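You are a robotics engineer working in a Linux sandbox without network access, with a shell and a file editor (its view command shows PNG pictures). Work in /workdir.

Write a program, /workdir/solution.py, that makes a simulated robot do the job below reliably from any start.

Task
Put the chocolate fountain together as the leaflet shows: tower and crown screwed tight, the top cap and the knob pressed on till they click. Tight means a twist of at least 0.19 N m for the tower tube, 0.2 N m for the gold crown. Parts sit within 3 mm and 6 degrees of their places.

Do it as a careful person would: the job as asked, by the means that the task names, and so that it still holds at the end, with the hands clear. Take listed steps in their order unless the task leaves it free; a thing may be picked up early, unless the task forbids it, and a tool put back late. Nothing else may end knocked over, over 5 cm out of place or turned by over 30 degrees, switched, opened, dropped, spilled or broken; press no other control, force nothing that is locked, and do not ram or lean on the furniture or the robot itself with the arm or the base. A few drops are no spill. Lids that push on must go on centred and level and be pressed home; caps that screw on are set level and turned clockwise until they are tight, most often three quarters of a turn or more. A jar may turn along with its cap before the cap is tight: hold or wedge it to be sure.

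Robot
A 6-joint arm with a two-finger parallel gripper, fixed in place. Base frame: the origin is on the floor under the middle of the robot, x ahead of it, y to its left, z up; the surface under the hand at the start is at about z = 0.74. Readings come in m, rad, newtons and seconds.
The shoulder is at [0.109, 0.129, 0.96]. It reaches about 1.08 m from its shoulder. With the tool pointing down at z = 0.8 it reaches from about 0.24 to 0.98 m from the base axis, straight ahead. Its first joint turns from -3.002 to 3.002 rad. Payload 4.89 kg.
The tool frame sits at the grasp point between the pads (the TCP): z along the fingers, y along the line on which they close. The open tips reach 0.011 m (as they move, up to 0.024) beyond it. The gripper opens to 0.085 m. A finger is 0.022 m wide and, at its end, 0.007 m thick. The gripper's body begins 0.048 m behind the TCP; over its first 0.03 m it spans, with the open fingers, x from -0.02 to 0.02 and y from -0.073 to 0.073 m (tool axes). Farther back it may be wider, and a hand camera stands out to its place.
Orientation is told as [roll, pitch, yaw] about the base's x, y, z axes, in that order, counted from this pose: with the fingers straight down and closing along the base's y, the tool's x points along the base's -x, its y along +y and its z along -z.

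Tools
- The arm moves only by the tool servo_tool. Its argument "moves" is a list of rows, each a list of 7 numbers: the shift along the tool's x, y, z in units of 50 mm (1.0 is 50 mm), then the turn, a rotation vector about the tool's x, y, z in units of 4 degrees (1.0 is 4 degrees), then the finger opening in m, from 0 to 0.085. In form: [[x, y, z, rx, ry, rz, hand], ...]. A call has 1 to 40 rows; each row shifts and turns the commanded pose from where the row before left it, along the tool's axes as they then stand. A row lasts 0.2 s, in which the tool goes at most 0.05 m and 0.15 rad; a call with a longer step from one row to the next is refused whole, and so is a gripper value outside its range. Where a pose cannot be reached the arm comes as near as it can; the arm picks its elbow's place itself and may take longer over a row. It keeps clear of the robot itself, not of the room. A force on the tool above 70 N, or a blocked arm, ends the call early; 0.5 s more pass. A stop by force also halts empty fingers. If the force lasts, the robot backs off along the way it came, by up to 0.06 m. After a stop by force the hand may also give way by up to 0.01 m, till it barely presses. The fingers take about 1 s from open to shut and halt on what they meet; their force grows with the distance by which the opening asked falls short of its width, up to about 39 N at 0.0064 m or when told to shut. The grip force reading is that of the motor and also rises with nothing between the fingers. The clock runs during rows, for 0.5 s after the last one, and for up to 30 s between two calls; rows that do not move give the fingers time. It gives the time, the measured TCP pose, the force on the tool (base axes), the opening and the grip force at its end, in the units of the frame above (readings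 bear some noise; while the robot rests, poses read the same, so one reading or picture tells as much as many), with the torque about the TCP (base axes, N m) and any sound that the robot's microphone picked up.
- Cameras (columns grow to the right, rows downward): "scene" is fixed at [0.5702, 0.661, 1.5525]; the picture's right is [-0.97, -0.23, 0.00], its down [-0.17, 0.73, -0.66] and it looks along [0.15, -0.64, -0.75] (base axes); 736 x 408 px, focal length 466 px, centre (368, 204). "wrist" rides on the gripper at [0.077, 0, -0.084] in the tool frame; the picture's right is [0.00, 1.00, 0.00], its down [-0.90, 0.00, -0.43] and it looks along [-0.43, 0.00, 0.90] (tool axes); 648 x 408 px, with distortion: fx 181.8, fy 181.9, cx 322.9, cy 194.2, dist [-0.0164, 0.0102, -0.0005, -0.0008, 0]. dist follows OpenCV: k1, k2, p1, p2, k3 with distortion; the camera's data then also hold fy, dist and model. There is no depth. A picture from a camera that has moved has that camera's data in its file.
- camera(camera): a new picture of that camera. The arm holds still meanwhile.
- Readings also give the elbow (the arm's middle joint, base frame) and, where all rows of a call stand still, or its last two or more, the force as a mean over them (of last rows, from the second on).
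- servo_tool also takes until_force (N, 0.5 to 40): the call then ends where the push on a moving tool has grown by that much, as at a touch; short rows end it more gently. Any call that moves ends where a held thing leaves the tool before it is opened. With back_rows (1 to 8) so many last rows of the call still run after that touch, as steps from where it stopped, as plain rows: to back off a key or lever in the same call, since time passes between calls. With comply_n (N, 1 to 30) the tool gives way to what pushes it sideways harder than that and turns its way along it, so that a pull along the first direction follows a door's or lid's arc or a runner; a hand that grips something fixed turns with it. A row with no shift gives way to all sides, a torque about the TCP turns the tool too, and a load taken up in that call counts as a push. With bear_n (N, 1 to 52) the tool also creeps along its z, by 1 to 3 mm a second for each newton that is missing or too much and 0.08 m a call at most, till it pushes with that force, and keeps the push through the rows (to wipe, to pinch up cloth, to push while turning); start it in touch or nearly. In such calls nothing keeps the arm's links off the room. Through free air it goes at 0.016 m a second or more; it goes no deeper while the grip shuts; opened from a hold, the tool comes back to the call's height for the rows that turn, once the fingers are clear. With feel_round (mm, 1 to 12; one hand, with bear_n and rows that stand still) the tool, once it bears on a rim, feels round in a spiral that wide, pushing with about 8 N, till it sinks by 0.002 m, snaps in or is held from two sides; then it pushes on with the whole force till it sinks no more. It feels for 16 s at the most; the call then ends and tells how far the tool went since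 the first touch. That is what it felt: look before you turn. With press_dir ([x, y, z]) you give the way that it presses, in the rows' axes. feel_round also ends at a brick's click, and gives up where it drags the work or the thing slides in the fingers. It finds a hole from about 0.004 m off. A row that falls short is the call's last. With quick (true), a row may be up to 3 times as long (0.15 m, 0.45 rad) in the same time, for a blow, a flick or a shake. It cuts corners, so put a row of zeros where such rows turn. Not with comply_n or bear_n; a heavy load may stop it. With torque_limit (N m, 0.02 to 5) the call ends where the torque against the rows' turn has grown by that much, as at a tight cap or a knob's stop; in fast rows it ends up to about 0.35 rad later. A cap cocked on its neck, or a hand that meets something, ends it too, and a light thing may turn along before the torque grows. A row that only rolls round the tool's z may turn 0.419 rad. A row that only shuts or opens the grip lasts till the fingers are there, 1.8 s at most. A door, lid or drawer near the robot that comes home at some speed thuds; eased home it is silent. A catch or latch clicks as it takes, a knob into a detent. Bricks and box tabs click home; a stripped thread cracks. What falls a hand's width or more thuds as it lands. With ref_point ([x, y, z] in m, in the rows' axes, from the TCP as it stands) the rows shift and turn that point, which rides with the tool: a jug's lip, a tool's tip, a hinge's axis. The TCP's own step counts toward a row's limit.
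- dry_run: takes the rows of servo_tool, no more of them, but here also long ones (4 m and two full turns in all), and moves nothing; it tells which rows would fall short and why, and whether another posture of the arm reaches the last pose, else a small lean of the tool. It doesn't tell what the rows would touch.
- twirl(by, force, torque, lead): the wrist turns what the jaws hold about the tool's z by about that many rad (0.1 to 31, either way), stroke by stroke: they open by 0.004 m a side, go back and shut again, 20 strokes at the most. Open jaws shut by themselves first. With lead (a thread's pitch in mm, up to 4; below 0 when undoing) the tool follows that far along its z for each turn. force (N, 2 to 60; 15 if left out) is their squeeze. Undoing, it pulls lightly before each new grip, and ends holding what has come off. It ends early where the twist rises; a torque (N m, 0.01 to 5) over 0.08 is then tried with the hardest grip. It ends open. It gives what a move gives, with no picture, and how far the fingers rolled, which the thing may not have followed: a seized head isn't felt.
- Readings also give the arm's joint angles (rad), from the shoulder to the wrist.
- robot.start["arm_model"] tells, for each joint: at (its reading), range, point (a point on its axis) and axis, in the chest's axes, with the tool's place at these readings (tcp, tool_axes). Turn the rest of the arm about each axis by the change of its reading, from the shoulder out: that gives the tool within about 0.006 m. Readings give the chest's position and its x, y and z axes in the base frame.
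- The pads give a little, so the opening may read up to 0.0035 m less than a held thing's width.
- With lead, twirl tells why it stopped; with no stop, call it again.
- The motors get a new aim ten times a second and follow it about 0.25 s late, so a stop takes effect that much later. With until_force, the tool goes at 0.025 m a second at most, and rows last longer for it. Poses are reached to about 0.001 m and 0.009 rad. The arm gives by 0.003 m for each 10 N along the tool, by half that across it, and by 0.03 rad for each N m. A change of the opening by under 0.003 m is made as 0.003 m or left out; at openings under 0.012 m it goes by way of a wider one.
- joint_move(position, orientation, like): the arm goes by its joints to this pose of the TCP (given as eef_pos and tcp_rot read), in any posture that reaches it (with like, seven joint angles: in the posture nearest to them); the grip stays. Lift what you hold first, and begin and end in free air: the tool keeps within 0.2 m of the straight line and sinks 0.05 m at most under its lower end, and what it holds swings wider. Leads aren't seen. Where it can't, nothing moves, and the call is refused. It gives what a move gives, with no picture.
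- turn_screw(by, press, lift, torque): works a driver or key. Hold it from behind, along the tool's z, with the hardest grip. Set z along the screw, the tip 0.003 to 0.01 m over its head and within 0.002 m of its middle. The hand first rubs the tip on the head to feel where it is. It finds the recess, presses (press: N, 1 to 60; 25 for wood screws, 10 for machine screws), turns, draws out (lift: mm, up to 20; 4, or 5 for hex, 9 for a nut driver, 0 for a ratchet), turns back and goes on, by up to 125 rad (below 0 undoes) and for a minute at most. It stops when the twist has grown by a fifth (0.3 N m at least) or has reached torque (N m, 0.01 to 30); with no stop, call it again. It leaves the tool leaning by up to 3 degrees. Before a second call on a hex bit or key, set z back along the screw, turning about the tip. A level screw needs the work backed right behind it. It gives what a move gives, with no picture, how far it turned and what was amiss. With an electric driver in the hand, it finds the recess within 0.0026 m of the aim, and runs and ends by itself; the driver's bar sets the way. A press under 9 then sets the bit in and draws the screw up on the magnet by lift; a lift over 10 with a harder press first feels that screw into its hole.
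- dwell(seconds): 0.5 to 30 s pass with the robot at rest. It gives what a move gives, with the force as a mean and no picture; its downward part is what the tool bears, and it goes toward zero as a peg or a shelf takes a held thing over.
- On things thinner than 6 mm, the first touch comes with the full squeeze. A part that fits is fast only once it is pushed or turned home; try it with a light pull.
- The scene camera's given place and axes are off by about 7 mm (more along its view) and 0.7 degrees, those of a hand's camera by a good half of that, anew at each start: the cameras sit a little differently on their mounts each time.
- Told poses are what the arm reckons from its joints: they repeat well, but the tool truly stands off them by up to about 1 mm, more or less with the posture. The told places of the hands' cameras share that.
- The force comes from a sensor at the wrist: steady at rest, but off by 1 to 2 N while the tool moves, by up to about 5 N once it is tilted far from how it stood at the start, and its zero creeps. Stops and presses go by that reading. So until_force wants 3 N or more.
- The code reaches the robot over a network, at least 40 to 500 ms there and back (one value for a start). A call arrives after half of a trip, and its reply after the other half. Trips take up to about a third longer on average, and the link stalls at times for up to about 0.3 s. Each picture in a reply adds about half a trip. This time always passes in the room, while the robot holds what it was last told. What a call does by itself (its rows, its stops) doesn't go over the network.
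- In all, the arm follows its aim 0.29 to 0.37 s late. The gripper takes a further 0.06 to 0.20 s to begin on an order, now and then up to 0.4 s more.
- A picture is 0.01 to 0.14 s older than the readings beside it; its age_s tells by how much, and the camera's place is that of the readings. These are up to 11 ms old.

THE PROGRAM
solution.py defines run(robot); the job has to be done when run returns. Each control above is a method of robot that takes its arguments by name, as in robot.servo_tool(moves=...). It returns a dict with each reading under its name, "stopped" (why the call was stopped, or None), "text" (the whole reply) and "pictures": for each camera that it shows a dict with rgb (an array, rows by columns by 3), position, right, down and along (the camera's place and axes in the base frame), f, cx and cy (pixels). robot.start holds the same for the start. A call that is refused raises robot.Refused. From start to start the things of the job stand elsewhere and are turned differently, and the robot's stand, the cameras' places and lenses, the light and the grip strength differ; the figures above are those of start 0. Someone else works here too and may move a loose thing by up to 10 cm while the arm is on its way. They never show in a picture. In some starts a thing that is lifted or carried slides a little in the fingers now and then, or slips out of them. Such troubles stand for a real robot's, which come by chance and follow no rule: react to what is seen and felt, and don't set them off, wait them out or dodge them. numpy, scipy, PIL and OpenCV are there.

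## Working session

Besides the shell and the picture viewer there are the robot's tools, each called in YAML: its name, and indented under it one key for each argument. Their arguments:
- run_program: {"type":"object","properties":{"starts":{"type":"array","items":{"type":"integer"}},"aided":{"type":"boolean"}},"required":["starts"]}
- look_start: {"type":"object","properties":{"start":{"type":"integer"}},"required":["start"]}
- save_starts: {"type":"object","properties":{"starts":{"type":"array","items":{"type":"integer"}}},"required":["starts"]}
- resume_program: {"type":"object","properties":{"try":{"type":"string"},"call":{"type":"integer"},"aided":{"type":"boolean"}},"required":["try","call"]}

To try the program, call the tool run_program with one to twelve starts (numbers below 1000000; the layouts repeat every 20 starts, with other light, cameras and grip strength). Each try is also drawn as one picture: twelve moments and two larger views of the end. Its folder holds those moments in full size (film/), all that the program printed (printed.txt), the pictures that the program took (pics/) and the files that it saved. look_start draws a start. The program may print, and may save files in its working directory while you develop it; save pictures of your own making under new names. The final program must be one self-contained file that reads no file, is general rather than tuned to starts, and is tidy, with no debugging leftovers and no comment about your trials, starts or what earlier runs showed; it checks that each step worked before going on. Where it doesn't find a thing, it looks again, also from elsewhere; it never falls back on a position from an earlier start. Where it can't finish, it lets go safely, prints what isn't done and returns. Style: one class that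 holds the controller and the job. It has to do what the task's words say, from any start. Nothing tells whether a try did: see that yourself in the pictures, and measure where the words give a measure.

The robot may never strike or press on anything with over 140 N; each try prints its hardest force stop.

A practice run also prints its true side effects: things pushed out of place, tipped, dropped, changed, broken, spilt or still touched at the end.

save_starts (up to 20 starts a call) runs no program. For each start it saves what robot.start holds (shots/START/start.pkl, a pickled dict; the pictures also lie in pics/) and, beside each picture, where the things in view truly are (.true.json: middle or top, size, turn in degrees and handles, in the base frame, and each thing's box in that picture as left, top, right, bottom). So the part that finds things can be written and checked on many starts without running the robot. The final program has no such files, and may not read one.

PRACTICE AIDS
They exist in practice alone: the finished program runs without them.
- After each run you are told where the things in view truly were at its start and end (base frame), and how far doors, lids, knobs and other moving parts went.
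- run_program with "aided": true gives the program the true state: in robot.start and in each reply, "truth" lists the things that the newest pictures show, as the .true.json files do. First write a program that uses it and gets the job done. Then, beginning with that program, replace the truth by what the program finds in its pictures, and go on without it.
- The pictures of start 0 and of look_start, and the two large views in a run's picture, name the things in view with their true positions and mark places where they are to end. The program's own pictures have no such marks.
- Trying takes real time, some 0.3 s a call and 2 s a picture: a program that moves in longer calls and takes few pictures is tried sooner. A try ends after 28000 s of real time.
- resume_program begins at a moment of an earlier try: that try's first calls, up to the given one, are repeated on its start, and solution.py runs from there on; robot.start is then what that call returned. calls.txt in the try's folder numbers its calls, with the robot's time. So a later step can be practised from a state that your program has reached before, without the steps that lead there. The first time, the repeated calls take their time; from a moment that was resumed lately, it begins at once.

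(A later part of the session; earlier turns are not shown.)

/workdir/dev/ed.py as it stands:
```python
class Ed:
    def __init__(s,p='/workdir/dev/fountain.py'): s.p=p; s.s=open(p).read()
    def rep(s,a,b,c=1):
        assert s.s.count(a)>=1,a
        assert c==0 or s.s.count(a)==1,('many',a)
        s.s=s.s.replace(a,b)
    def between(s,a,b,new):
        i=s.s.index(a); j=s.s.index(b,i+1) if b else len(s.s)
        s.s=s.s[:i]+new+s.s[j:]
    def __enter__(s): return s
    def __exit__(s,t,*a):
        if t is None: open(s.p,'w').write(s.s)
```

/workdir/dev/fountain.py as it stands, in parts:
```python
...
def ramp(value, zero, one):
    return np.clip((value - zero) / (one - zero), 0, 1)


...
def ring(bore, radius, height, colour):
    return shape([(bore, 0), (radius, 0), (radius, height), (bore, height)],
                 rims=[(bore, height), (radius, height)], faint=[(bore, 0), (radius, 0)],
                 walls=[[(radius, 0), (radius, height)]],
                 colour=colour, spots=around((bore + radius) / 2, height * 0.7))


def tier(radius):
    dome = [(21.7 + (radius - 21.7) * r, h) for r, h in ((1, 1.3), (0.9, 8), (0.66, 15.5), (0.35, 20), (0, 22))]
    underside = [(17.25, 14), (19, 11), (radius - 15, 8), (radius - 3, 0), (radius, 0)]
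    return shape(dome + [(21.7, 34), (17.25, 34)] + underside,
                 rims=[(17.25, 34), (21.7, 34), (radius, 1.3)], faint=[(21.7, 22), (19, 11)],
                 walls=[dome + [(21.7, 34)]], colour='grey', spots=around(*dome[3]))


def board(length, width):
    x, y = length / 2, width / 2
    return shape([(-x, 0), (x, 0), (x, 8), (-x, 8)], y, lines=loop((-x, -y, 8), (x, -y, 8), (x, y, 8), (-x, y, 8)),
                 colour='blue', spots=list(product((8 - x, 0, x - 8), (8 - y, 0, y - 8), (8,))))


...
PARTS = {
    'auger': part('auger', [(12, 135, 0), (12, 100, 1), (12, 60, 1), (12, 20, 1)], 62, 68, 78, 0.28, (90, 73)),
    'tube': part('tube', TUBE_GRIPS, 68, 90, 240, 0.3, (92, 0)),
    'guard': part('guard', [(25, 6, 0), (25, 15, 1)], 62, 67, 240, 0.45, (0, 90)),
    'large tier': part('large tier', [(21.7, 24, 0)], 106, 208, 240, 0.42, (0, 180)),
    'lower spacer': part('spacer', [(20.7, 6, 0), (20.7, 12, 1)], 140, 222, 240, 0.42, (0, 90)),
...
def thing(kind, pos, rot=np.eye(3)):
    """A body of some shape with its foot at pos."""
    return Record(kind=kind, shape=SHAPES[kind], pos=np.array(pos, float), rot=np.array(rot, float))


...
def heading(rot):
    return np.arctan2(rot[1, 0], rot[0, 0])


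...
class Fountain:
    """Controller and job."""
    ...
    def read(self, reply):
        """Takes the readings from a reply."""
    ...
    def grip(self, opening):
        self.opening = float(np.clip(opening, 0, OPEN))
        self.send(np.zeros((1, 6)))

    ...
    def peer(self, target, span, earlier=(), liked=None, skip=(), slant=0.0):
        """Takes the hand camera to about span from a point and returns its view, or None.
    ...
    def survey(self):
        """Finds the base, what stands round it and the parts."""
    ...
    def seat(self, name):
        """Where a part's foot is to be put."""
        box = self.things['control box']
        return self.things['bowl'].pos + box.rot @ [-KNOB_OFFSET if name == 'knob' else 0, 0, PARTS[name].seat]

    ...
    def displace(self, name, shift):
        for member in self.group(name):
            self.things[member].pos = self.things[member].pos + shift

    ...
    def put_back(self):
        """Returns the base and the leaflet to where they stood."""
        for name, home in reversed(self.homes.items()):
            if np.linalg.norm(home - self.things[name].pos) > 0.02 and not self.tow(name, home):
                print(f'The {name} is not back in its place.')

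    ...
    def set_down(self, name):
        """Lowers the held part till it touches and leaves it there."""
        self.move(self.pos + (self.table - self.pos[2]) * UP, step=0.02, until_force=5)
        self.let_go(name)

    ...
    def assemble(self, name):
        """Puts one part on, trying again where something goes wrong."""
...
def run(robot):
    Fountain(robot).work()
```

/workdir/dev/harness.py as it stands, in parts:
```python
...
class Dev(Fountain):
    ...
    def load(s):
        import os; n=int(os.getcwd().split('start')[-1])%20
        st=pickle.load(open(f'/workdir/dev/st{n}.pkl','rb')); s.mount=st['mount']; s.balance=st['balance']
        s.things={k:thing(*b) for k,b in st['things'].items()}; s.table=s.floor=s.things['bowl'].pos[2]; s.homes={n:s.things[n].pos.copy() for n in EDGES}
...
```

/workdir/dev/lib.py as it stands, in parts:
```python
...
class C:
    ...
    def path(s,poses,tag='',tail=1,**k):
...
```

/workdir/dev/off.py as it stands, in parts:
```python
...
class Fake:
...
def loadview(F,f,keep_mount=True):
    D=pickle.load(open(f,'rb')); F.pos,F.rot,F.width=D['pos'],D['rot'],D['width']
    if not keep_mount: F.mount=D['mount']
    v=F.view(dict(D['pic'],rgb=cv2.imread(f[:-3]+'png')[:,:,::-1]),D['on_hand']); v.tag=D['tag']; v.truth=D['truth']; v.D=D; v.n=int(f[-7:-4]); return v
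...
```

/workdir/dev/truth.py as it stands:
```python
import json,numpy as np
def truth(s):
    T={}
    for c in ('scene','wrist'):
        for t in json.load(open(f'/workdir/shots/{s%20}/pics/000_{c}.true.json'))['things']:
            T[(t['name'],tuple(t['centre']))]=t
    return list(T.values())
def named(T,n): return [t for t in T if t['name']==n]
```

```bash
cd /workdir && PYTHONPATH=dev python3 - <<'E'
from ed import Ed
with Ed() as e:
    e.rep("from itertools import product\n","from contextlib import suppress\nfrom itertools import product\n")
    e.between("    def work(self):","def run(robot)",'''    def withdraw(self):
        """Leaves what is still in the hand, puts back what was slid aside and takes the hand clear."""
        self.slack = 0.0
        if self.held:
            with suppress(Slipped):
                self.set_down(self.held.kind)
            self.held = None
        self.put_back()
        if self.done:
            self.peer(self.seat('large tier'), 0.38, skip=self.things)

    def work(self):
        """The whole job."""
        try:
            self.survey()
            for name in PARTS:
                self.assemble(name)
        except (Unfinished, self.robot.Refused) as reason:
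            missing = ', '.join(name for name in PARTS if name not in self.done)
            print(f'Stopped: {reason}. Not put on: {missing}.')
        with suppress(self.robot.Refused):
            self.withdraw()


''')
E
python3 - <<'E'
import ast
t=ast.parse(open('/workdir/dev/fountain.py').read())
src=open('/workdir/dev/fountain.py').read()
import re
for n in ast.walk(t):
    if isinstance(n,ast.FunctionDef):
        if len(re.findall(r'\b'+n.name+r'\b',src))<2: print('unused',n.name)
        if not ast.get_docstring(n): print('nodoc',n.name,end='; ')
for n in t.body:
    if isinstance(n,ast.Assign):
        for x in ast.walk(n.targets[0]):
            if isinstance(x,ast.Name) and len(re.findall(r'\b'+x.id+r'\b',src))<2: print('unused',x.id)
E
cat /tmp/mix11.txt; grep -n "section" dev/*.py /tmp/t41.py | grep -v fountain
```

```text
nodoc unit; nodoc ramp; nodoc angle_between; nodoc ring; nodoc tier; nodoc board; nodoc middle; nodoc heading; unused run
nodoc run; unused __init__
nodoc __init__; nodoc grip; nodoc displace; nodoc along; nodoc raised; nodoc pose; 11,0 tube(0.69) 75/16/29 c9.0 n2 | guard(0.93) -15/26/0 c1.7 n21 PARK | TOW leaflet [0.05 0.12 0.  ] | TOW leaflet [-0.05 -0.24  0.  ] | TOW bowl [-0.08  0.02  0.  ] | [32s] | back bowl True | back leaflet True (41)
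11,1 guard(0.88) 60/26/15 c6.7 n5 | small tier(1.07) NONE | TOW leaflet [ 0.01 -0.12  0.  ] | TOW bowl [-0.08  0.02  0.  ] | [30s] | back bowl True | back leaflet True (44)
11,2 guard(0.89) -7/26/0 c0.9 n31 PARK | TOW leaflet [0.04 0.12 0.  ] | TOW leaflet [-0.02  0.2   0.  ] | TOW leaflet [-0.01 -0.44 -0.  ] | TOW bowl [-0.08  0.02  0.  ] | [33s] | back bowl True | back leaflet True (44)
11,3 TOW leaflet [0.03 0.13 0.  ] | TOW leaflet [-0.01 -0.24 -0.  ] | TOW bowl [-0.08  0.02  0.  ] | [33s] | back bowl True | back leaflet True (41)
```

```bash
cd /workdir && PYTHONPATH=dev python3 - <<'E'
from ed import Ed
with Ed() as e:
    for head,doc in (("def ramp(value, zero, one):\n",'Rises from 0 to 1 between two values.'),("def ring(bore, radius, height, colour):\n",'The shape of a plain ring.'),("def tier(radius):\n",'The shape of a tier: a dome with a hub on top.'),("def board(length, width):\n",'The shape of a board on which parts are laid out.'),("def heading(rot):\n",'The turn about the vertical.')):
        e.rep(head,head+'    """%s"""\n'%doc)
    for head,doc in (("    def grip(self, opening):\n",'Opens or shuts the fingers and waits for them.'),("    def displace(self, name, shift):\n",'Notes a shift of the leaflet or the bowl.')):
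        e.rep(head,head+'        """%s"""\n'%doc)
E
cat solution.py
```

```text
import sys; sys.path.insert(0,'/workdir/dev')
from harness import run
```

run_program:
  starts: [100,101,102,103,104,105,106,107,108,109,110,112]
  aided: true

```text
start 100: the program ran to its end; ended at 648 s after 339 calls; force stops 0; side effects: none; picture: runs/040_start100/film.png
truly, at the start (base frame, m): fountain base middle [0.774, -0.048, 0.789], turned -90.0 degrees; auger middle [0.85, 0.145, 0.837], turned -86.0 degrees; pierced guard ring middle [0.778, 0.14, 0.761], turned -86.0 degrees; large fountain tier middle [0.852, 0.307, 0.764], turned -27.0 degrees; black spacer middle [0.704, 0.125, 0.759], turned -111.0 degrees; middle fountain tier middle [0.853, -0.378, 0.764], turned 61.0 degrees; black spacer middle [0.689, -0.178, 0.757], turned 92.0 degrees; small fountain tier middle [0.711, 0.251, 0.765], turned -86.0 degrees; tower tube middle [0.902, -0.195, 0.765], turned 56.0 degrees; gold crown middle [0.778, -0.214, 0.761], turned -90.0 degrees; white top cap middle [0.743, -0.334, 0.761], turned -4.0 degrees; red knob middle [0.716, -0.403, 0.749], turned -166.0 degrees; blue tier board middle [0.785, 0.216, 0.751], turned -86.0 degrees
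truly, at the end (base frame, m): fountain base middle [0.774, -0.048, 0.789], turned -90.0 degrees; pierced guard ring middle [0.804, -0.048, 0.815], turned -104.0 degrees; large fountain tier middle [0.804, -0.048, 0.863], turned -61.0 degrees; middle fountain tier middle [0.804, -0.049, 0.905], turned 79.0 degrees; small fountain tier middle [0.803, -0.049, 0.947], turned -113.0 degrees; gold crown middle [0.803, -0.048, 0.977], turned 95.0 degrees; white top cap middle [0.803, -0.048, 0.997], turned 18.0 degrees; red knob middle [0.675, -0.048, 0.78], turned -83.0 degrees; blue tier board middle [0.785, 0.216, 0.751], turned -86.0 degrees; blue peg board middle [0.79, -0.276, 0.752], turned -90.0 degrees
done 11 t 647.6

start 101: the program ran to its end; ended at 743 s after 396 calls; force stops 0; side effects: none; picture: runs/040_start101/film.png
truly, at the start (base frame, m): fountain base middle [0.37, -0.643, 0.789], turned -131.0 degrees; auger middle [0.55, -0.589, 0.837], turned -139.0 degrees; pierced guard ring middle [0.506, -0.547, 0.761], turned -68.0 degrees; large fountain tier middle [0.726, -0.502, 0.762], turned -55.0 degrees; black spacer middle [0.578, -0.437, 0.759], turned -70.0 degrees; middle fountain tier middle [0.228, -0.887, 0.765], turned -135.0 degrees; black spacer middle [0.212, -0.688, 0.758], turned 49.0 degrees; small fountain tier middle [0.551, -0.334, 0.762], turned -167.0 degrees; tower tube middle [0.308, -0.823, 0.834], turned -135.0 degrees; gold crown middle [0.258, -0.772, 0.761], turned -135.0 degrees; white top cap middle [0.167, -0.819, 0.761], turned 149.0 degrees; red knob middle [0.09, -0.863, 0.749], turned 136.0 degrees
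truly, at the end (base frame, m): fountain base middle [0.37, -0.643, 0.789], turned -131.0 degrees; large fountain tier middle [0.393, -0.663, 0.863], turned -83.0 degrees; middle fountain tier middle [0.392, -0.662, 0.905], turned -125.0 degrees; small fountain tier middle [0.392, -0.663, 0.947], turned 165.0 degrees; gold crown middle [0.392, -0.663, 0.977], turned 45.0 degrees; white top cap middle [0.392, -0.663, 0.997], turned 167.0 degrees; red knob middle [0.295, -0.579, 0.78], turned -169.0 degrees; blue tier board middle [0.568, -0.495, 0.751], turned -139.0 degrees
done 11 t 742.9

start 102: the program ran to its end; ended at 650 s after 365 calls; force stops 0; side effects: none; picture: runs/040_start102/film.png
truly, at the start (base frame, m): fountain base middle [0.75, -0.256, 0.789], turned -87.0 degrees; auger middle [0.86, -0.056, 0.837], turned -77.0 degrees; pierced guard ring middle [0.79, -0.072, 0.761], turned -77.0 degrees; large fountain tier middle [0.839, 0.102, 0.764], turned 29.0 degrees; black spacer middle [0.686, -0.063, 0.759], turned -160.0 degrees; middle fountain tier middle [0.843, -0.507, 0.765], turned -91.0 degrees; black spacer middle [0.682, -0.406, 0.758], turned 177.0 degrees; small fountain tier middle [0.685, 0.064, 0.765], turned 151.0 degrees; tower tube middle [0.899, -0.378, 0.765], turned 89.0 degrees; gold crown middle [0.785, -0.404, 0.761], turned -91.0 degrees; white top cap middle [0.736, -0.47, 0.761], turned -91.0 degrees; red knob middle [0.744, -0.598, 0.749], turned -179.0 degrees
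truly, at the end (base frame, m): fountain base middle [0.75, -0.256, 0.789], turned -87.0 degrees; large fountain tier middle [0.781, -0.254, 0.863], turned -15.0 degrees; middle fountain tier middle [0.78, -0.255, 0.905], turned -82.0 degrees; small fountain tier middle [0.78, -0.255, 0.947], turned 122.0 degrees; gold crown middle [0.78, -0.254, 0.977], turned 91.0 degrees; white top cap middle [0.78, -0.254, 0.997], turned -80.0 degrees; red knob middle [0.652, -0.262, 0.78], turned -155.0 degrees; blue peg board middle [0.796, -0.466, 0.752], turned -91.0 degrees; blue tier board middle [0.785, 0.004, 0.751], turned -77.0 degrees
slipped middle tier
done 11 t 650.1

start 103: the program ran to its end; ended at 645 s after 339 calls; force stops 0; side effects: none; picture: runs/040_start103/film.png
truly, at the start (base frame, m): fountain base middle [0.722, -0.205, 0.789], turned -95.0 degrees; auger middle [0.792, -0.032, 0.837], turned -83.0 degrees; pierced guard ring middle [0.721, -0.04, 0.761], turned -83.0 degrees; large fountain tier middle [0.788, 0.098, 0.765], turned 109.0 degrees; black spacer middle [0.859, -0.05, 0.756], turned 14.0 degrees; middle fountain tier middle [0.788, -0.466, 0.765], turned -90.0 degrees; black spacer middle [0.859, -0.366, 0.757], turned 170.0 degrees; small fountain tier middle [0.631, 0.067, 0.765], turned 152.0 degrees; tower tube middle [0.8, -0.364, 0.834], turned -90.0 degrees; gold crown middle [0.728, -0.364, 0.761], turned -90.0 degrees; white top cap middle [0.657, -0.439, 0.761], turned -78.0 degrees; red knob middle [0.75, -0.554, 0.749], turned -56.0 degrees; blue tier board middle [0.724, 0.036, 0.751], turned -83.0 degrees
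truly, at the end (base frame, m): fountain base middle [0.722, -0.205, 0.789], turned -95.0 degrees; large fountain tier middle [0.751, -0.208, 0.863], turned 78.0 degrees; middle fountain tier middle [0.751, -0.208, 0.905], turned -83.0 degrees; small fountain tier middle [0.752, -0.207, 0.947], turned 129.0 degrees; gold crown middle [0.751, -0.207, 0.977], turned 91.0 degrees; white top cap middle [0.751, -0.207, 0.997], turned -59.0 degrees; red knob middle [0.624, -0.197, 0.78], turned -24.0 degrees; blue tier board middle [0.724, 0.036, 0.751], turned -83.0 degrees; fountain leaflet middle [1.004, -0.251, 0.873], turned -87.0 degrees
done 11 t 644.5

start 104: the program ran to its end; ended at 705 s after 353 calls; force stops 0; side effects: none; picture: runs/040_start104/film.png
truly, at the start (base frame, m): fountain base middle [0.331, -0.678, 0.789], turned -133.0 degrees; auger middle [0.529, -0.614, 0.837], turned -132.0 degrees; pierced guard ring middle [0.452, -0.562, 0.761], turned -48.0 degrees; large fountain tier middle [0.653, -0.501, 0.763], turned -104.0 degrees; black spacer middle [0.409, -0.497, 0.759], turned -13.0 degrees; middle fountain tier middle [0.146, -0.983, 0.763], turned -77.0 degrees; black spacer middle [0.154, -0.731, 0.758], turned -109.0 degrees; small fountain tier middle [0.49, -0.393, 0.765], turned 164.0 degrees; tower tube middle [0.318, -0.911, 0.763], turned -69.0 degrees; gold crown middle [0.042, -0.832, 0.758], turned -136.0 degrees; white top cap middle [0.197, -0.869, 0.761], turned 123.0 degrees; red knob middle [0.108, -0.808, 0.757], turned -124.0 degrees; blue peg board middle [0.187, -0.86, 0.752], turned -135.0 degrees
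truly, at the end (base frame, m): fountain base middle [0.331, -0.678, 0.789], turned -133.0 degrees; pierced guard ring middle [0.353, -0.698, 0.815], turned -60.0 degrees; large fountain tier middle [0.354, -0.698, 0.863], turned -136.0 degrees; middle fountain tier middle [0.354, -0.698, 0.905], turned -53.0 degrees; small fountain tier middle [0.353, -0.698, 0.947], turned 145.0 degrees; gold crown middle [0.353, -0.698, 0.977], turned 63.0 degrees; white top cap middle [0.353, -0.698, 0.997], turned 133.0 degrees; red knob middle [0.26, -0.611, 0.78], turned -108.0 degrees; blue peg board middle [0.187, -0.86, 0.752], turned -135.0 degrees
slipped large tier
done 11 t 704.3

start 105: the program ran to its end; ended at 734 s after 361 calls; force stops 0; side effects: none; picture: runs/040_start105/film.png
truly, at the start (base frame, m): fountain base middle [0.474, -0.615, 0.789], turned -135.0 degrees; auger middle [0.661, -0.563, 0.837], turned -137.0 degrees; pierced guard ring middle [0.612, -0.51, 0.761], turned -137.0 degrees; large fountain tier middle [0.787, -0.432, 0.765], turned -50.0 degrees; black spacer middle [0.51, -0.44, 0.756], turned -84.0 degrees; middle fountain tier middle [0.338, -0.899, 0.764], turned 129.0 degrees; black spacer middle [0.314, -0.646, 0.756], turned 19.0 degrees; small fountain tier middle [0.639, -0.349, 0.765], turned 104.0 degrees; tower tube middle [0.415, -0.788, 0.834], turned -135.0 degrees; gold crown middle [0.364, -0.737, 0.761], turned -135.0 degrees; white top cap middle [0.176, -0.796, 0.757], turned 152.0 degrees; red knob middle [0.258, -0.796, 0.757], turned -168.0 degrees
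truly, at the end (base frame, m): fountain base middle [0.474, -0.615, 0.789], turned -135.0 degrees; auger middle [0.495, -0.636, 0.891], turned -135.0 degrees; large fountain tier middle [0.495, -0.636, 0.863], turned -80.0 degrees; middle fountain tier middle [0.496, -0.636, 0.905], turned 143.0 degrees; small fountain tier middle [0.495, -0.636, 0.947], turned 83.0 degrees; tower tube middle [0.495, -0.636, 0.888], turned -115.0 degrees; gold crown middle [0.083, -0.162, 0.069], turned -113.0 degrees; white top cap middle [0.176, -0.796, 0.757], turned 152.0 degrees; red knob middle [0.258, -0.796, 0.757], turned -169.0 degrees; blue peg board middle [0.328, -0.789, 0.752], turned -135.0 degrees
slipped guard
slipped crown
Stopped: the crown was not found. Not put on: crown, cap, knob.
done 8 t 733.1

start 106: the program ran to its end; ended at 731 s after 334 calls; force stops 0; side effects: none; picture: runs/040_start106/film.png
truly, at the start (base frame, m): fountain base middle [0.77, -0.1, 0.789], turned -90.0 degrees; auger middle [0.85, 0.061, 0.837], turned -90.0 degrees; pierced guard ring middle [0.778, 0.061, 0.761], turned -90.0 degrees; large fountain tier middle [0.865, 0.193, 0.765], turned 45.0 degrees; black spacer middle [0.922, 0.036, 0.756], turned -95.0 degrees; middle fountain tier middle [0.807, -0.424, 0.765], turned -92.0 degrees; black spacer middle [0.9, -0.246, 0.756], turned -117.0 degrees; small fountain tier middle [0.703, 0.18, 0.765], turned 37.0 degrees; tower tube middle [0.687, -0.269, 0.767], turned -113.0 degrees; gold crown middle [0.785, -0.248, 0.761], turned 86.0 degrees; white top cap middle [0.718, -0.338, 0.761], turned -91.0 degrees; red knob middle [0.687, -0.412, 0.757], turned -64.0 degrees
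truly, at the end (base frame, m): fountain base middle [0.77, -0.1, 0.789], turned -90.0 degrees; large fountain tier middle [0.8, -0.099, 0.863], turned 21.0 degrees; middle fountain tier middle [0.8, -0.1, 0.905], turned -70.0 degrees; small fountain tier middle [0.8, -0.1, 0.947], turned 13.0 degrees; gold crown middle [0.8, -0.1, 0.977], turned -86.0 degrees; white top cap middle [0.8, -0.1, 0.997], turned -69.0 degrees; red knob middle [0.672, -0.1, 0.78], turned -3.0 degrees; blue tier board middle [0.79, 0.136, 0.751], turned -90.0 degrees; fountain leaflet middle [1.079, -0.093, 0.873], turned -89.0 degrees
done 11 t 730.7

start 107: the program ran to its end; ended at 581 s after 297 calls; force stops 0; side effects: fo crown on the floor; picture: runs/040_start107/film.png
truly, at the start (base frame, m): fountain base middle [0.403, -0.615, 0.789], turned -135.0 degrees; auger middle [0.591, -0.544, 0.837], turned -130.0 degrees; pierced guard ring middle [0.535, -0.498, 0.761], turned -130.0 degrees; large fountain tier middle [0.681, -0.433, 0.765], turned 38.0 degrees; black spacer middle [0.429, -0.447, 0.756], turned -140.0 degrees; middle fountain tier middle [0.263, -0.851, 0.765], turned -135.0 degrees; black spacer middle [0.242, -0.642, 0.756], turned 140.0 degrees; small fountain tier middle [0.501, -0.357, 0.764], turned -12.0 degrees; tower tube middle [0.403, -0.761, 0.76], turned 40.0 degrees; gold crown middle [0.293, -0.737, 0.761], turned -135.0 degrees; white top cap middle [0.225, -0.759, 0.761], turned -12.0 degrees; red knob middle [0.141, -0.787, 0.757], turned 70.0 degrees; blue tier board middle [0.593, -0.448, 0.751], turned -130.0 degrees
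truly, at the end (base frame, m): fountain base middle [0.403, -0.615, 0.789], turned -135.0 degrees; auger middle [0.424, -0.636, 0.891], turned -135.0 degrees; pierced guard ring middle [0.424, -0.636, 0.815], turned -145.0 degrees; large fountain tier middle [0.424, -0.637, 0.863], turned 8.0 degrees; middle fountain tier middle [0.424, -0.637, 0.905], turned -120.0 degrees; small fountain tier middle [0.424, -0.636, 0.947], turned -28.0 degrees; tower tube middle [0.424, -0.636, 0.888], turned -11.0 degrees; white top cap middle [0.225, -0.759, 0.761], turned -12.0 degrees; red knob middle [0.141, -0.787, 0.757], turned 70.0 degrees; blue peg board middle [0.257, -0.789, 0.752], turned -135.0 degrees; fountain leaflet middle [0.594, -0.858, 0.873], turned -131.0 degrees
slipped crown
Stopped: the crown was not found. Not put on: crown, cap, knob.
done 8 t 580.3

start 108: the program ran to its end; ended at 656 s after 335 calls; force stops 0; side effects: none; picture: runs/040_start108/film.png
truly, at the start (base frame, m): fountain base middle [0.489, -0.509, 0.789], turned -135.0 degrees; auger middle [0.691, -0.439, 0.837], turned -140.0 degrees; pierced guard ring middle [0.645, -0.384, 0.761], turned -140.0 degrees; large fountain tier middle [0.797, -0.342, 0.765], turned 43.0 degrees; black spacer middle [0.595, -0.333, 0.759], turned 89.0 degrees; middle fountain tier middle [0.301, -0.803, 0.762], turned -46.0 degrees; black spacer middle [0.353, -0.587, 0.759], turned -135.0 degrees; small fountain tier middle [0.681, -0.217, 0.765], turned -22.0 degrees; tower tube middle [0.528, -0.739, 0.759], turned -53.0 degrees; gold crown middle [0.401, -0.635, 0.761], turned -135.0 degrees; white top cap middle [0.298, -0.652, 0.761], turned 176.0 degrees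; red knob middle [0.374, -0.73, 0.757], turned -54.0 degrees; blue peg board middle [0.366, -0.687, 0.752], turned -135.0 degrees
truly, at the end (base frame, m): fountain base middle [0.489, -0.509, 0.789], turned -135.0 degrees; auger middle [0.51, -0.53, 0.891], turned -136.0 degrees; large fountain tier middle [0.51, -0.53, 0.863], turned 11.0 degrees; middle fountain tier middle [0.51, -0.53, 0.905], turned -25.0 degrees; small fountain tier middle [0.51, -0.53, 0.947], turned -54.0 degrees; gold crown middle [0.51, -0.53, 0.977], turned 51.0 degrees; white top cap middle [0.51, -0.53, 0.997], turned -161.0 degrees; red knob middle [0.42, -0.439, 0.78], turned -62.0 degrees; blue peg board middle [0.366, -0.687, 0.752], turned -135.0 degrees; fountain leaflet middle [0.689, -0.748, 0.873], turned -135.0 degrees
done 11 t 655.9

start 109: the program ran to its end; ended at 686 s after 361 calls; force stops 0; side effects: none; picture: runs/040_start109/film.png
truly, at the start (base frame, m): fountain base middle [0.449, -0.511, 0.789], turned -134.0 degrees; auger middle [0.609, -0.452, 0.837], turned -135.0 degrees; pierced guard ring middle [0.59, -0.333, 0.761], turned 160.0 degrees; large fountain tier middle [0.76, -0.302, 0.763], turned -53.0 degrees; black spacer middle [0.537, -0.261, 0.758], turned -159.0 degrees; middle fountain tier middle [0.299, -0.745, 0.765], turned -135.0 degrees; black spacer middle [0.147, -0.659, 0.756], turned -147.0 degrees; small fountain tier middle [0.646, -0.205, 0.763], turned -1.0 degrees; tower tube middle [0.407, -0.703, 0.767], turned -123.0 degrees; gold crown middle [0.328, -0.631, 0.761], turned -135.0 degrees; white top cap middle [0.23, -0.663, 0.761], turned 60.0 degrees; red knob middle [0.173, -0.715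, 0.755], turned 89.0 degrees; blue tier board middle [0.619, -0.356, 0.751], turned -135.0 degrees
truly, at the end (base frame, m): fountain base middle [0.449, -0.511, 0.789], turned -134.0 degrees; large fountain tier middle [0.47, -0.532, 0.863], turned -91.0 degrees; middle fountain tier middle [0.469, -0.531, 0.905], turned -124.0 degrees; small fountain tier middle [0.469, -0.531, 0.947], turned -36.0 degrees; gold crown middle [0.47, -0.531, 0.977], turned 53.0 degrees; white top cap middle [0.47, -0.531, 0.997], turned 90.0 degrees; red knob middle [0.378, -0.443, 0.78], turned 137.0 degrees; blue tier board middle [0.619, -0.356, 0.751], turned -135.0 degrees; fountain leaflet middle [0.609, -0.752, 0.873], turned -142.0 degrees
slipped guard
done 11 t 685.2

start 110: the program ran to its end; ended at 655 s after 329 calls; force stops 0; side effects: none; picture: runs/040_start110/film.png
truly, at the start (base frame, m): fountain base middle [0.62, 0.343, 0.789], turned -43.0 degrees; auger middle [0.6, 0.544, 0.837], turned -43.0 degrees; pierced guard ring middle [0.551, 0.491, 0.761], turned -43.0 degrees; large fountain tier middle [0.447, 0.692, 0.763], turned -100.0 degrees; black spacer middle [0.497, 0.435, 0.759], turned 146.0 degrees; middle fountain tier middle [0.897, 0.211, 0.765], turned -177.0 degrees; black spacer middle [0.724, 0.209, 0.759], turned -45.0 degrees; small fountain tier middle [0.423, 0.508, 0.765], turned 51.0 degrees; tower tube middle [0.823, 0.308, 0.834], turned -45.0 degrees; gold crown middle [0.772, 0.257, 0.761], turned -45.0 degrees; white top cap middle [0.766, 0.144, 0.761], turned -19.0 degrees; red knob middle [0.837, 0.074, 0.753], turned -26.0 degrees
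truly, at the end (base frame, m): fountain base middle [0.62, 0.343, 0.789], turned -43.0 degrees; pierced guard ring middle [0.641, 0.364, 0.815], turned -56.0 degrees; large fountain tier middle [0.641, 0.365, 0.863], turned -137.0 degrees; middle fountain tier middle [0.64, 0.364, 0.905], turned -161.0 degrees; small fountain tier middle [0.641, 0.364, 0.947], turned 30.0 degrees; gold crown middle [0.64, 0.364, 0.977], turned 136.0 degrees; white top cap middle [0.64, 0.364, 0.997], turned -2.0 degrees; red knob middle [0.552, 0.271, 0.78], turned -3.0 degrees; blue tier board middle [0.505, 0.552, 0.751], turned -43.0 degrees
done 11 t 654.6

start 112: the program did not end by itself; ended at 35 s after 26 calls; force stops 0; side effects: none; picture: runs/040_start112/film.png
truly, at the start (base frame, m): fountain base middle [0.743, -0.086, 0.789], turned -92.0 degrees; auger middle [0.849, 0.093, 0.837], turned -85.0 degrees; pierced guard ring middle [0.778, 0.087, 0.761], turned -85.0 degrees; large fountain tier middle [0.854, 0.299, 0.762], turned 107.0 degrees; black spacer middle [0.706, 0.121, 0.759], turned 87.0 degrees; middle fountain tier middle [0.838, -0.365, 0.765], turned -91.0 degrees; black spacer middle [0.669, -0.428, 0.755], turned 43.0 degrees; small fountain tier middle [0.708, 0.221, 0.765], turned -47.0 degrees; tower tube middle [0.852, -0.263, 0.834], turned -91.0 degrees; gold crown middle [0.916, -0.242, 0.758], turned -12.0 degrees; white top cap middle [0.731, -0.327, 0.761], turned -91.0 degrees; red knob middle [0.864, -0.452, 0.749], turned -1.0 degrees; blue tier board middle [0.784, 0.163, 0.751], turned -85.0 degrees
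truly, at the end (base frame, m): fountain base middle [0.743, -0.086, 0.789], turned -92.0 degrees; auger middle [0.849, 0.093, 0.837], turned -85.0 degrees; pierced guard ring middle [0.778, 0.087, 0.761], turned -85.0 degrees; large fountain tier middle [0.854, 0.299, 0.762], turned 107.0 degrees; black spacer middle [0.706, 0.121, 0.759], turned 87.0 degrees; middle fountain tier middle [0.838, -0.365, 0.765], turned -91.0 degrees; black spacer middle [0.669, -0.428, 0.755], turned 43.0 degrees; small fountain tier middle [0.708, 0.221, 0.765], turned -47.0 degrees; tower tube middle [0.852, -0.263, 0.834], turned -91.0 degrees; gold crown middle [0.916, -0.242, 0.758], turned -12.0 degrees; white top cap middle [0.731, -0.327, 0.761], turned -91.0 degrees; red knob middle [0.864, -0.452, 0.749], turned -1.0 degrees; blue peg board middle [0.791, -0.324, 0.752], turned -91.0 degrees; fountain leaflet middle [1.082, -0.054, 0.873], turned -94.0 degrees
```

```bash
cd /workdir && python3 dev/scan.py 040; ls runs/040_start112 runs/040_start112/*/ | head -60 | tr '\n' ' '; cat runs/040_start112/printed.txt | tail; tail -3 runs/040_start112/calls.txt; cat /tmp/mix11.txt; dmesg 2>/dev/null | tail -5; free -m; cat /sys/fs/cgroup/memory.events 2>/dev/null
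```

```text
== 040_start100
  94 kept 0.31 err [-0.5 -0.9 -1.7] tilt 0.3/0 slid 0.33 x0.98 err [ 0.2 -0.1 -1.9] tilt 1.7/0 auger
 253 guard short 12.2 poke [0. 0.]
 256 guard short 1.1 poke [1.6 0. ]
== 040_start101
 660 knob short 5.6 poke [0. 0.]
 664 knob short 5.6 poke [1.6 0. ]
 667 knob short 5.8 poke [0.8 1.4]
 671 knob short 4.2 poke [-0.8  1.4]
 675 knob short 4.1 poke [-1.6  0. ]
 678 knob short 6.2 poke [-0.8 -1.4]
 682 knob short 4.4 poke [ 0.8 -1.4]
 686 knob short 5.4 poke [3.2 0. ]
 689 knob short 6.1 poke [2.8 1.6]
 693 knob short 5.9 poke [1.6 2.8]
 696 knob short 5.9 poke [0.  3.2]
 700 knob short 5.5 poke [-1.6  2.8]
 704 knob short 5.5 poke [-2.8  1.6]
 707 knob short 5.1 poke [-3.2  0. ]
 711 knob short 5.2 poke [-2.8 -1.6]
 715 knob short 5.1 poke [-1.6 -2.8]
 718 knob short 4.3 poke [-0.  -3.2]
 722 knob short 4.2 poke [ 1.6 -2.8]
 725 knob short 3.6 poke [ 2.8 -1.6]
 727 knob short 3.5 poke [ 2.8 -1.6]
== 040_start102
 120 picked lean -98 w 0.0336 fall 43 c10.6 slack 0 tube
 218 standoff 0.12 of 0.80 guard
 218 NOT PICKED lean -45 w 0.0765 fall 0 c1.7 slack 0
 252 kept 0.50 err [-0.2  0.7 -1.8] tilt 1.6/0 slid 0.49 x0.97 err [ 0.9 -1.4 -1.5] tilt 2.9/0 guard
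 354 > pick middle tier p[0.8398, -0.5065, 0.8268] F[1.3, 0.5, 0.4] w0.0243 ['stopped in row 3: the held thing left the tool; the commanded pose is now the measured one']
 354 SLIPPED middle tier at [  46. -256.   55.]
 378 kept 0.65 err [-0.2  0.2  2.1] tilt 2.8/2 slid 0.69 x0.94 err [-0.3  0.2  1.3] tilt 2.7/2 middle tier
 386 middle tier short 2.4 poke [0. 0.]
 485 kept 0.10 err [-0.   0.9  4.3] tilt 0.8/1 slid 0.54 x0.96 err [0.2 1.1 0.1] tilt 0.4/1 crown
== 040_start103
 621 knob short 5.6 poke [0. 0.]
 625 knob short 6.5 poke [1.6 0. ]
 628 knob short 7.8 poke [0.8 1.4]
 631 knob short 6.5 poke [-0.8  1.4]
 635 knob short -0.9 poke [-1.6  0. ]
== 040_start104
 290 LARGE TIER v30 inspect S0.68 trust 1.63 err [-0.4  0.4  1.9] tilt 4.4/6
 306 > pick large tier p[0.6498, -0.4982, 0.8438] F[-1.1, 0.5, -0.6] w0.0224 ['stopped in row 4: the held thing left the tool; the commanded pose is now the measured one'
 306 SLIPPED large tier at [ 85. 348.  70.]
 398 MIDDLE TIER v43 inspect S0.78 trust 1.85 err [-0.   0.6  1.7] tilt 6.7/7
 491 kept 0.24 err [ 0.2 -0.2  5.7] tilt 1.7/1 slid 0.68 x0.84 err [0.3 0.2 0.7] tilt 1.0/1 small tier
 512 CROWN v58 inspect S0.71 trust 1.69 err [-0.  -0.1  1.8] tilt 14.9/15
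 530 kept 0.27 err [-0.3  0.6  5.9] tilt 1.1/3 slid 0.56 x0.97 err [-0.9  0.6  2. ] tilt 3.5/3 crown
 612 screwed True by 3.9 crown
 658 pin 0.44 [-0.2  0.4 -1.9]
 663 KNOB v70 inspect S0.83 trust 2.19 err [ 0.5 -0.1  1.9] tilt 0.5/0
 686 knob short 5.2 poke [0. 0.]
 689 knob short 5.4 poke [1.6 0. ]
 693 knob short -0.5 poke [0.8 1.4]
== 040_start105
 118 TUBE v20 inspect S0.71 trust 1.18 err [-0.7  0.2 -0.2] tilt 0.1/0
 224 screwed True by 6.7 tube
 256 > carry guard p[0.5528, -0.5537, 1.0204] F[1.0, 0.3, 0.4] w0.0052 ['heard: thud', 'stopped in row 9: the held thing left the tool; the commanded pose is now the meas
 256 SLIPPED guard at [-10.  97. 265.]
 272 GUARD v30 inspect S0.47 trust 1.04 err [-0.3 -0.6  0.8] tilt 0.6/180
 302 kept 0.63 err [ 0.1 -0.6  0.6] tilt 0.7/180 slid 0.57 x0.98 err [ 0.3 -0.6  2. ] tilt 4.6/180 guard
 437 middle tier short 2.1 poke [0. 0.]
 452 standoff -0.08 of 0.70 upper spacer
 452 NOT PICKED lean -7 w 0.0671 fall 0 c0.5 slack 0
 520 kept 0.45 err [-0.1 -0.5  5.5] tilt 4.0/0 slid 0.77 x0.94 err [ 0.  -0.4  1.1] tilt 1.7/0 small tier
 558 > carry crown p[0.4009, -0.6918, 0.9862] F[0.7, 0.3, -0.1] w0.004 ['heard: thud', 'stopped in row 7: the held thing left the tool; the commanded pose is now the meas
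 558 SLIPPED crown at [ -28. -105.  227.]
 561 > carry crown p[0.401, -0.6917, 0.9863] F[0.4, 0.3, 0.1] w0.0851 ['mean force: [0.39, 0.48, -0.08]', 'heard: thud, thud']
 652 standoff -0.01 of 0.37 crown
 652 NOT PICKED lean -90 w 0.0713 fall 0 c7.2 slack 0
== 040_start106
 390 MIDDLE TIER v40 inspect S0.80 trust 1.91 err [0.4 1.8 0.2] tilt 0.7/0
== 040_start107
 141 kept 0.23 err [-2.5 -1.9  0.2] tilt 1.4/4 slid 0.61 x0.96 err [ 0.3  0.5 -1.1] tilt 3.9/4 tube
 332 LOWER SPACER v35 inspect S0.65 trust 1.56 err [ 0.1  3.3 -1.2] tilt 17.8/14
 352 kept 0.37 err [-3.   2.  -1.2] tilt 0.7/5 slid 0.46 x0.97 err [-0.  -0.1 -1.8] tilt 7.7/5 lower spacer
 361 lower spacer short 12.9 poke [0. 0.]
 362 lower spacer short 12.9 poke [0. 0.]
 506 > carry crown p[0.3661, -0.6562, 1.025] F[-0.1, 0.4, 0.1] w0.0144 ['stopped in row 9: the held thing left the tool; the commanded pose is now the measured one']
 506 SLIPPED crown at [-28. -55. 265.]
 510 > carry crown p[0.366, -0.6561, 1.0251] F[-0.1, 0.4, 0.1] w0.0848 ['mean force: [-0.11, 0.31, -0.03]', 'heard: thud']
== 040_start108
 261 guard short 11.1 poke [0. 0.]
 265 guard short -0.3 poke [1.6 0. ]
== 040_start109
 248 > carry guard p[0.5001, -0.4491, 1.0065] F[-1.4, -2.3, -1.2] w0.0184 ['heard: thud', 'stopped in row 10: the held thing left the tool; the commanded pose is now the 
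 248 SLIPPED guard at [-29.  86. 250.]
 596 screwed True by 3.8 crown
== 040_start110
 213 screwed True by 7.2 tube
 568 screwed True by 3.8 crown
== 040_start112
runs/040_start112: calls.txt film film.png log.txt pics printed.txt solution.py v000.pkl v000.png v001.pkl v001.png v002.pkl v002.png v003.pkl v003.png v004.pkl v004.png v005.pkl v005.png v006.pkl v006.png v007.pkl v007.png v008.pkl v008.png v009.pkl v009.png v010.pkl v010.png v011.pkl v011.png v012.pkl v012.png v013.pkl v013.png  runs/040_start112/film/: 00_0s.png 01_6s.png 02_6s.png 03_13s.png 04_18s.png 05_18s.png 06_24s.png 07_24s.png 08_30s.png 09_35s.png 10_35s.png 11_35s.png  runs/040_start112/pics/: 000_scene.json 000_scene.png 000_wrist.json 000_wrist.png 002_wrist.json 002_wrist.png 005_wrist.json 005_wrist.png 24 33.0 s camera
25 35.0 s servo_tool
26 35.1 s camera
11,0 tube(0.69) 75/16/29 c9.0 n2 | guard(0.93) -15/26/0 c1.7 n21 PARK | TOW leaflet [0.05 0.12 0.  ] | TOW leaflet [-0.05 -0.24  0.  ] | TOW bowl [-0.08  0.02  0.  ] | [32s] | back bowl True | back leaflet True (41)
11,1 guard(0.88) 60/26/15 c6.7 n5 | small tier(1.07) NONE | TOW leaflet [ 0.01 -0.12  0.  ] | TOW bowl [-0.08  0.02  0.  ] | [30s] | back bowl True | back leaflet True (44)
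11,2 guard(0.89) -7/26/0 c0.9 n31 PARK | TOW leaflet [0.04 0.12 0.  ] | TOW leaflet [-0.02  0.2   0.  ] | TOW leaflet [-0.01 -0.44 -0.  ] | TOW bowl [-0.08  0.02  0.  ] | [33s] | back bowl True | back leaflet True (44)
11,3 TOW leaflet [0.03 0.13 0.  ] | TOW leaflet [-0.01 -0.24 -0.  ] | TOW bowl [-0.08  0.02  0.  ] | [33s] | back bowl True | back leaflet True (41)
11,4 guard(0.92) -15/26/0 c1.5 n21 PARK | TOW leaflet [0.05 0.12 0.  ] | small tier(1.07) -52/26/0 c4.8 n3 | TOW leaflet [-0.06 -0.24 -0.  ] | TOW bowl [-0.08  0.02  0.  ] | [25s] | back bowl True | back leaflet True (35)
11,5 lower spacer(1.00) NONE | TOW leaflet [0.04 0.12 0.  ] | TOW leaflet [-0.01  0.2   0.  ] | TOW bowl [-0.08  0.02  0.  ] | [49s] | back bowl True | back leaflet True (64)
11,6 guard(0.92) -15/26/0 c1.7 n21 PARK | [20s] | TOW leaflet [0.04 0.12 0.  ] | TOW leaflet [-0.03 -0.24 -0.  ] | TOW bowl [-0.08  0.02  0.  ] | [190s] | back bowl True | back leaflet True (252)
11,7 [17s] | TOW leaflet [0.04 0.12 0.  ] | small tier(1.06) -68/26/0 c7.3 n2 SLACK0.004 | TOW leaflet [-0.02 -0.24 -0.  ] | TOW bowl [-0.08  0.02  0.  ] | [43s] | back bowl True | back leaflet True (75)
11,8 TOW leaflet [0.05 0.   0.  ] | TOW leaflet [-0.01  0.12 -0.  ] | TOW leaflet [-0.04 -0.24 -0.  ] | TOW bowl [-0.08  0.02  0.  ] | [36s] | back bowl True | back leaflet True (45)
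11,9 TOW leaflet [ 0.03  0.32 -0.  ] | small tier(1.08) -60/26/0 c5.1 n3 | TOW bowl [-0.08  0.02  0.  ] | [28s] | back bowl True | back leaflet True (35)
11,10 lower spacer(0.93) -30/16/0 c2.5 n2 | TOW leaflet [ 0.05 -0.01  0.  ] | TOW leaflet [-0.03 -0.22 -0.  ] | TOW bowl [-0.08  0.02  0.  ] | [48s] | back bowl True | back leaflet True (61)
11,12 guard(0.90) -15/26/0 c1.0 n21 PARK | TOW leaflet [-0.   -0.22  0.  ] | TOW leaflet [-0.  -0.1  0. ] | TOW bowl [-0.08  0.02  0.  ] | [49s] | back bowl True | back leaflet True (70)
11,13 TOW leaflet [ 0.05 -0.    0.  ] | TOW leaflet [-0.06 -0.32 -0.  ] | small tier(1.13) NONE | TOW bowl [-0.08  0.02  0.  ] | [29s] | back bowl True | back leaflet True (43)
11,14 tube(0.95) -105/26/0 c6.6 n240 PARK | guard(0.93) 52/26/44 c3.5 n4 | lower spacer(0.95) -38/26/0 c3.1 n2 | TOW leaflet [0.06 0.12 0.  ] | TOW leaflet [-0.08 -0.44 -0.  ] | TOW bowl [-0.08  0.02  0.  ] | [28s] | back bowl True | back leaflet True (41)
11,15 TOW leaflet [0.05 0.   0.  ] | small tier(1.09) NONE | TOW leaflet [-0.01  0.22  0.  ] | TOW bowl [-0.08  0.02  0.  ] | [31s] | back bowl True | back leaflet True (41)
11,16 guard(0.95) -22/26/0 c3.3 n9 PARK | TOW leaflet [0.04 0.32 0.  ] | TOW leaflet [-0.03 -0.44 -0.  ] | TOW bowl [-0.08  0.02  0.  ] | [38s] | back bowl True | back leaflet True (48)
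11,17 guard(0.92) -15/16/0 c1.6 n21 PARK | large tier(0.92) -7/26/46 c1.5 n23 | TOW leaflet [0.05 0.12 0.  ] | small tier(1.11) NONE | TOW leaflet [-0.05 -0.24 -0.  ] | TOW bowl [-0.08  0.02  0.  ] | [40s] | back bowl True | back leaflet True (51)
11,18 guard(0.91) -7/26/0 c0.9 n21 PARK | TOW leaflet [0.04 0.12 0.  ] | TOW leaflet [-0.04 -0.24  0.  ] | TOW bowl [-0.08  0.02  0.  ] | [35s] | back bowl True | back leaflet True (49)
11,19 TOW leaflet [0.05 0.12 0.  ] | small tier(1.09) 68/26/0 c8.8 n1 SLACK0.004 | TOW leaflet [-0.05 -0.24 -0.  ] | TOW bowl [-0.08  0.02  0.  ] | [28s] | back bowl True | back leaflet True (37)
               total        used        free      shared  buff/cache   available
Mem:            3984         360        3249          13         614        3624
Swap:              0           0           0
```

```bash
cd /workdir && cat runs/040_start112/log.txt; ls -l --time-style=full-iso runs/040_start112/ | awk '{print $7,$9}' | sort | tail -8; ls -l --time-style=full-iso runs/040_start110/ | awk '{print $7,$9}' | sort | sed -n '26,36p'; cat > /tmp/t50.py <<'E'
import sys,resource,faulthandler; faulthandler.enable(); sys.path.insert(0,'/workdir/dev')
from off import *
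d='/workdir/runs/'+sys.argv[1]; F=Fountain(Fake(int(d.split('start')[1])))
D=pickle.load(open(d+'/v013.pkl','rb')); F.mount=D['mount']; F.balance=D['balance']
V=[loadview(F,d+'/v%03d.pkl'%i) for i in range(1,14)]
F.things={k:thing(*b) for k,b in D['things'].items()}
F.find_base=lambda:V[:5]; F.overview=lambda:V[5:]; F.note=print
for n in ('fit_leaflet','spot_board','take_stock','search'):
    def wrap(f,n=n):
        def g(*a,**k):
            t=time.time(); c=time.process_time(); r=f(*a,**k); print(n,a[0] if isinstance(a[0],str) else '','%.1f %.1f'%(time.time()-t,time.process_time()-c),resource.getrusage(0).ru_maxrss//1024,flush=True); return r
        return g
    setattr(F,n,wrap(getattr(F,n)))
F.survey()
E
python3 /tmp/t50.py 040_start112
```

```text
   0 scene bowl 0.70 leaflet 0.37
03:46:59.642962556 v011.png
03:46:59.647744059 v011.pkl
03:47:02.002962669 v012.png
03:47:02.005374612 v012.pkl
03:47:03.777216602 pics
03:47:04.058962767 v013.png
03:47:04.061156845 v013.pkl
03:47:45.762964761 film
03:45:48.010636431 v010.pkl
03:45:50.142959233 v011.png
03:45:50.145196702 v011.pkl
03:45:52.066959325 v012.png
03:45:52.070775951 v012.pkl
03:45:54.794959456 v013.png
03:45:54.799775348 v013.pkl
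03:49:33.186969896 v014.png
03:49:33.191140666 v014.pkl
03:49:36.074970034 v015.png
03:49:36.078726969 v015.pkl
fit_leaflet  0.2 0.2 233
spot_board tier board 1.4 1.4 290
spot_board peg board 1.2 1.2 290
search auger 12.6 12.4 359
search tube 11.5 11.2 359
search guard 1.1 1.0 359
search large tier 1.2 1.2 359
search lower spacer 1.5 1.4 359
search middle tier 1.1 1.1 359
search upper spacer 1.4 1.4 359
search small tier 1.2 1.1 359
search crown 1.4 1.3 359
search cap 1.1 1.1 359
search knob 1.3 1.3 359
search upper spacer 1.7 1.4 359
search large tier 1.1 1.1 359
take_stock  38.1 37.0 359
```

```bash
cd /workdir && for d in runs/0[2-4]*; do if grep -q SLIPPED $d/log.txt 2>/dev/null; then echo "$(basename $d): $(grep -h SLIPPED $d/log.txt | cut -c14- | tr '\n' ';') => $(grep -A12 SLIPPED $d/log.txt | grep 'inspect' | sed -E 's/.*trust ([0-9.]+).*tilt (.*)/\1 \2/' | head -3 | tr '\n' ',') $(tail -1 $d/printed.txt)"; fi; done; ls -d runs/0[2-4]* | wc -l
```

```text
025_start3: large tier at [ 13. 307.  75.]; => 1.83 0.5/0,1.85 15.9/16, done 11 t 648.1
026_start0: crown at [ -47. -150.  180.]; => 0.06 59.3/159,1.83 160.3/159, done 8 t 473.0
026_start19: cap at [-31. -58. 287.]; => 0.51 116.2/0,1.71 0.5/0,2.17 0.8/0, done 11 t 675.6
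031_start31: large tier at [159. 348.  72.];crown at [ 18. -91. 239.]; => 1.45 3.3/4,1.77 0.3/0,0.26 74.3/180, done 10 t 814.9
033_start51: small tier at [-84. 280.  45.]; => 1.60 7.1/8,1.96 0.1/0, done 11 t 983.9
040_start102: middle tier at [  46. -256.   55.]; => 1.87 0.3/0,1.72 21.1/22, done 11 t 650.1
040_start104: large tier at [ 85. 348.  70.]; => 1.79 5.0/6,1.94 0.5/0, done 11 t 704.3
040_start105: guard at [-10.  97. 265.];crown at [ -28. -105.  227.]; => 0.23 10.5/180,1.04 0.6/180,1.63 0.3/0, done 8 t 733.1
040_start107: crown at [-28. -55. 265.]; => 0.24 89.6/81, done 8 t 580.3
040_start109: guard at [-29.  86. 250.]; => 0.75 94.2/0,1.82 0.5/0,1.62 5.0/5, done 11 t 685.2
72
```

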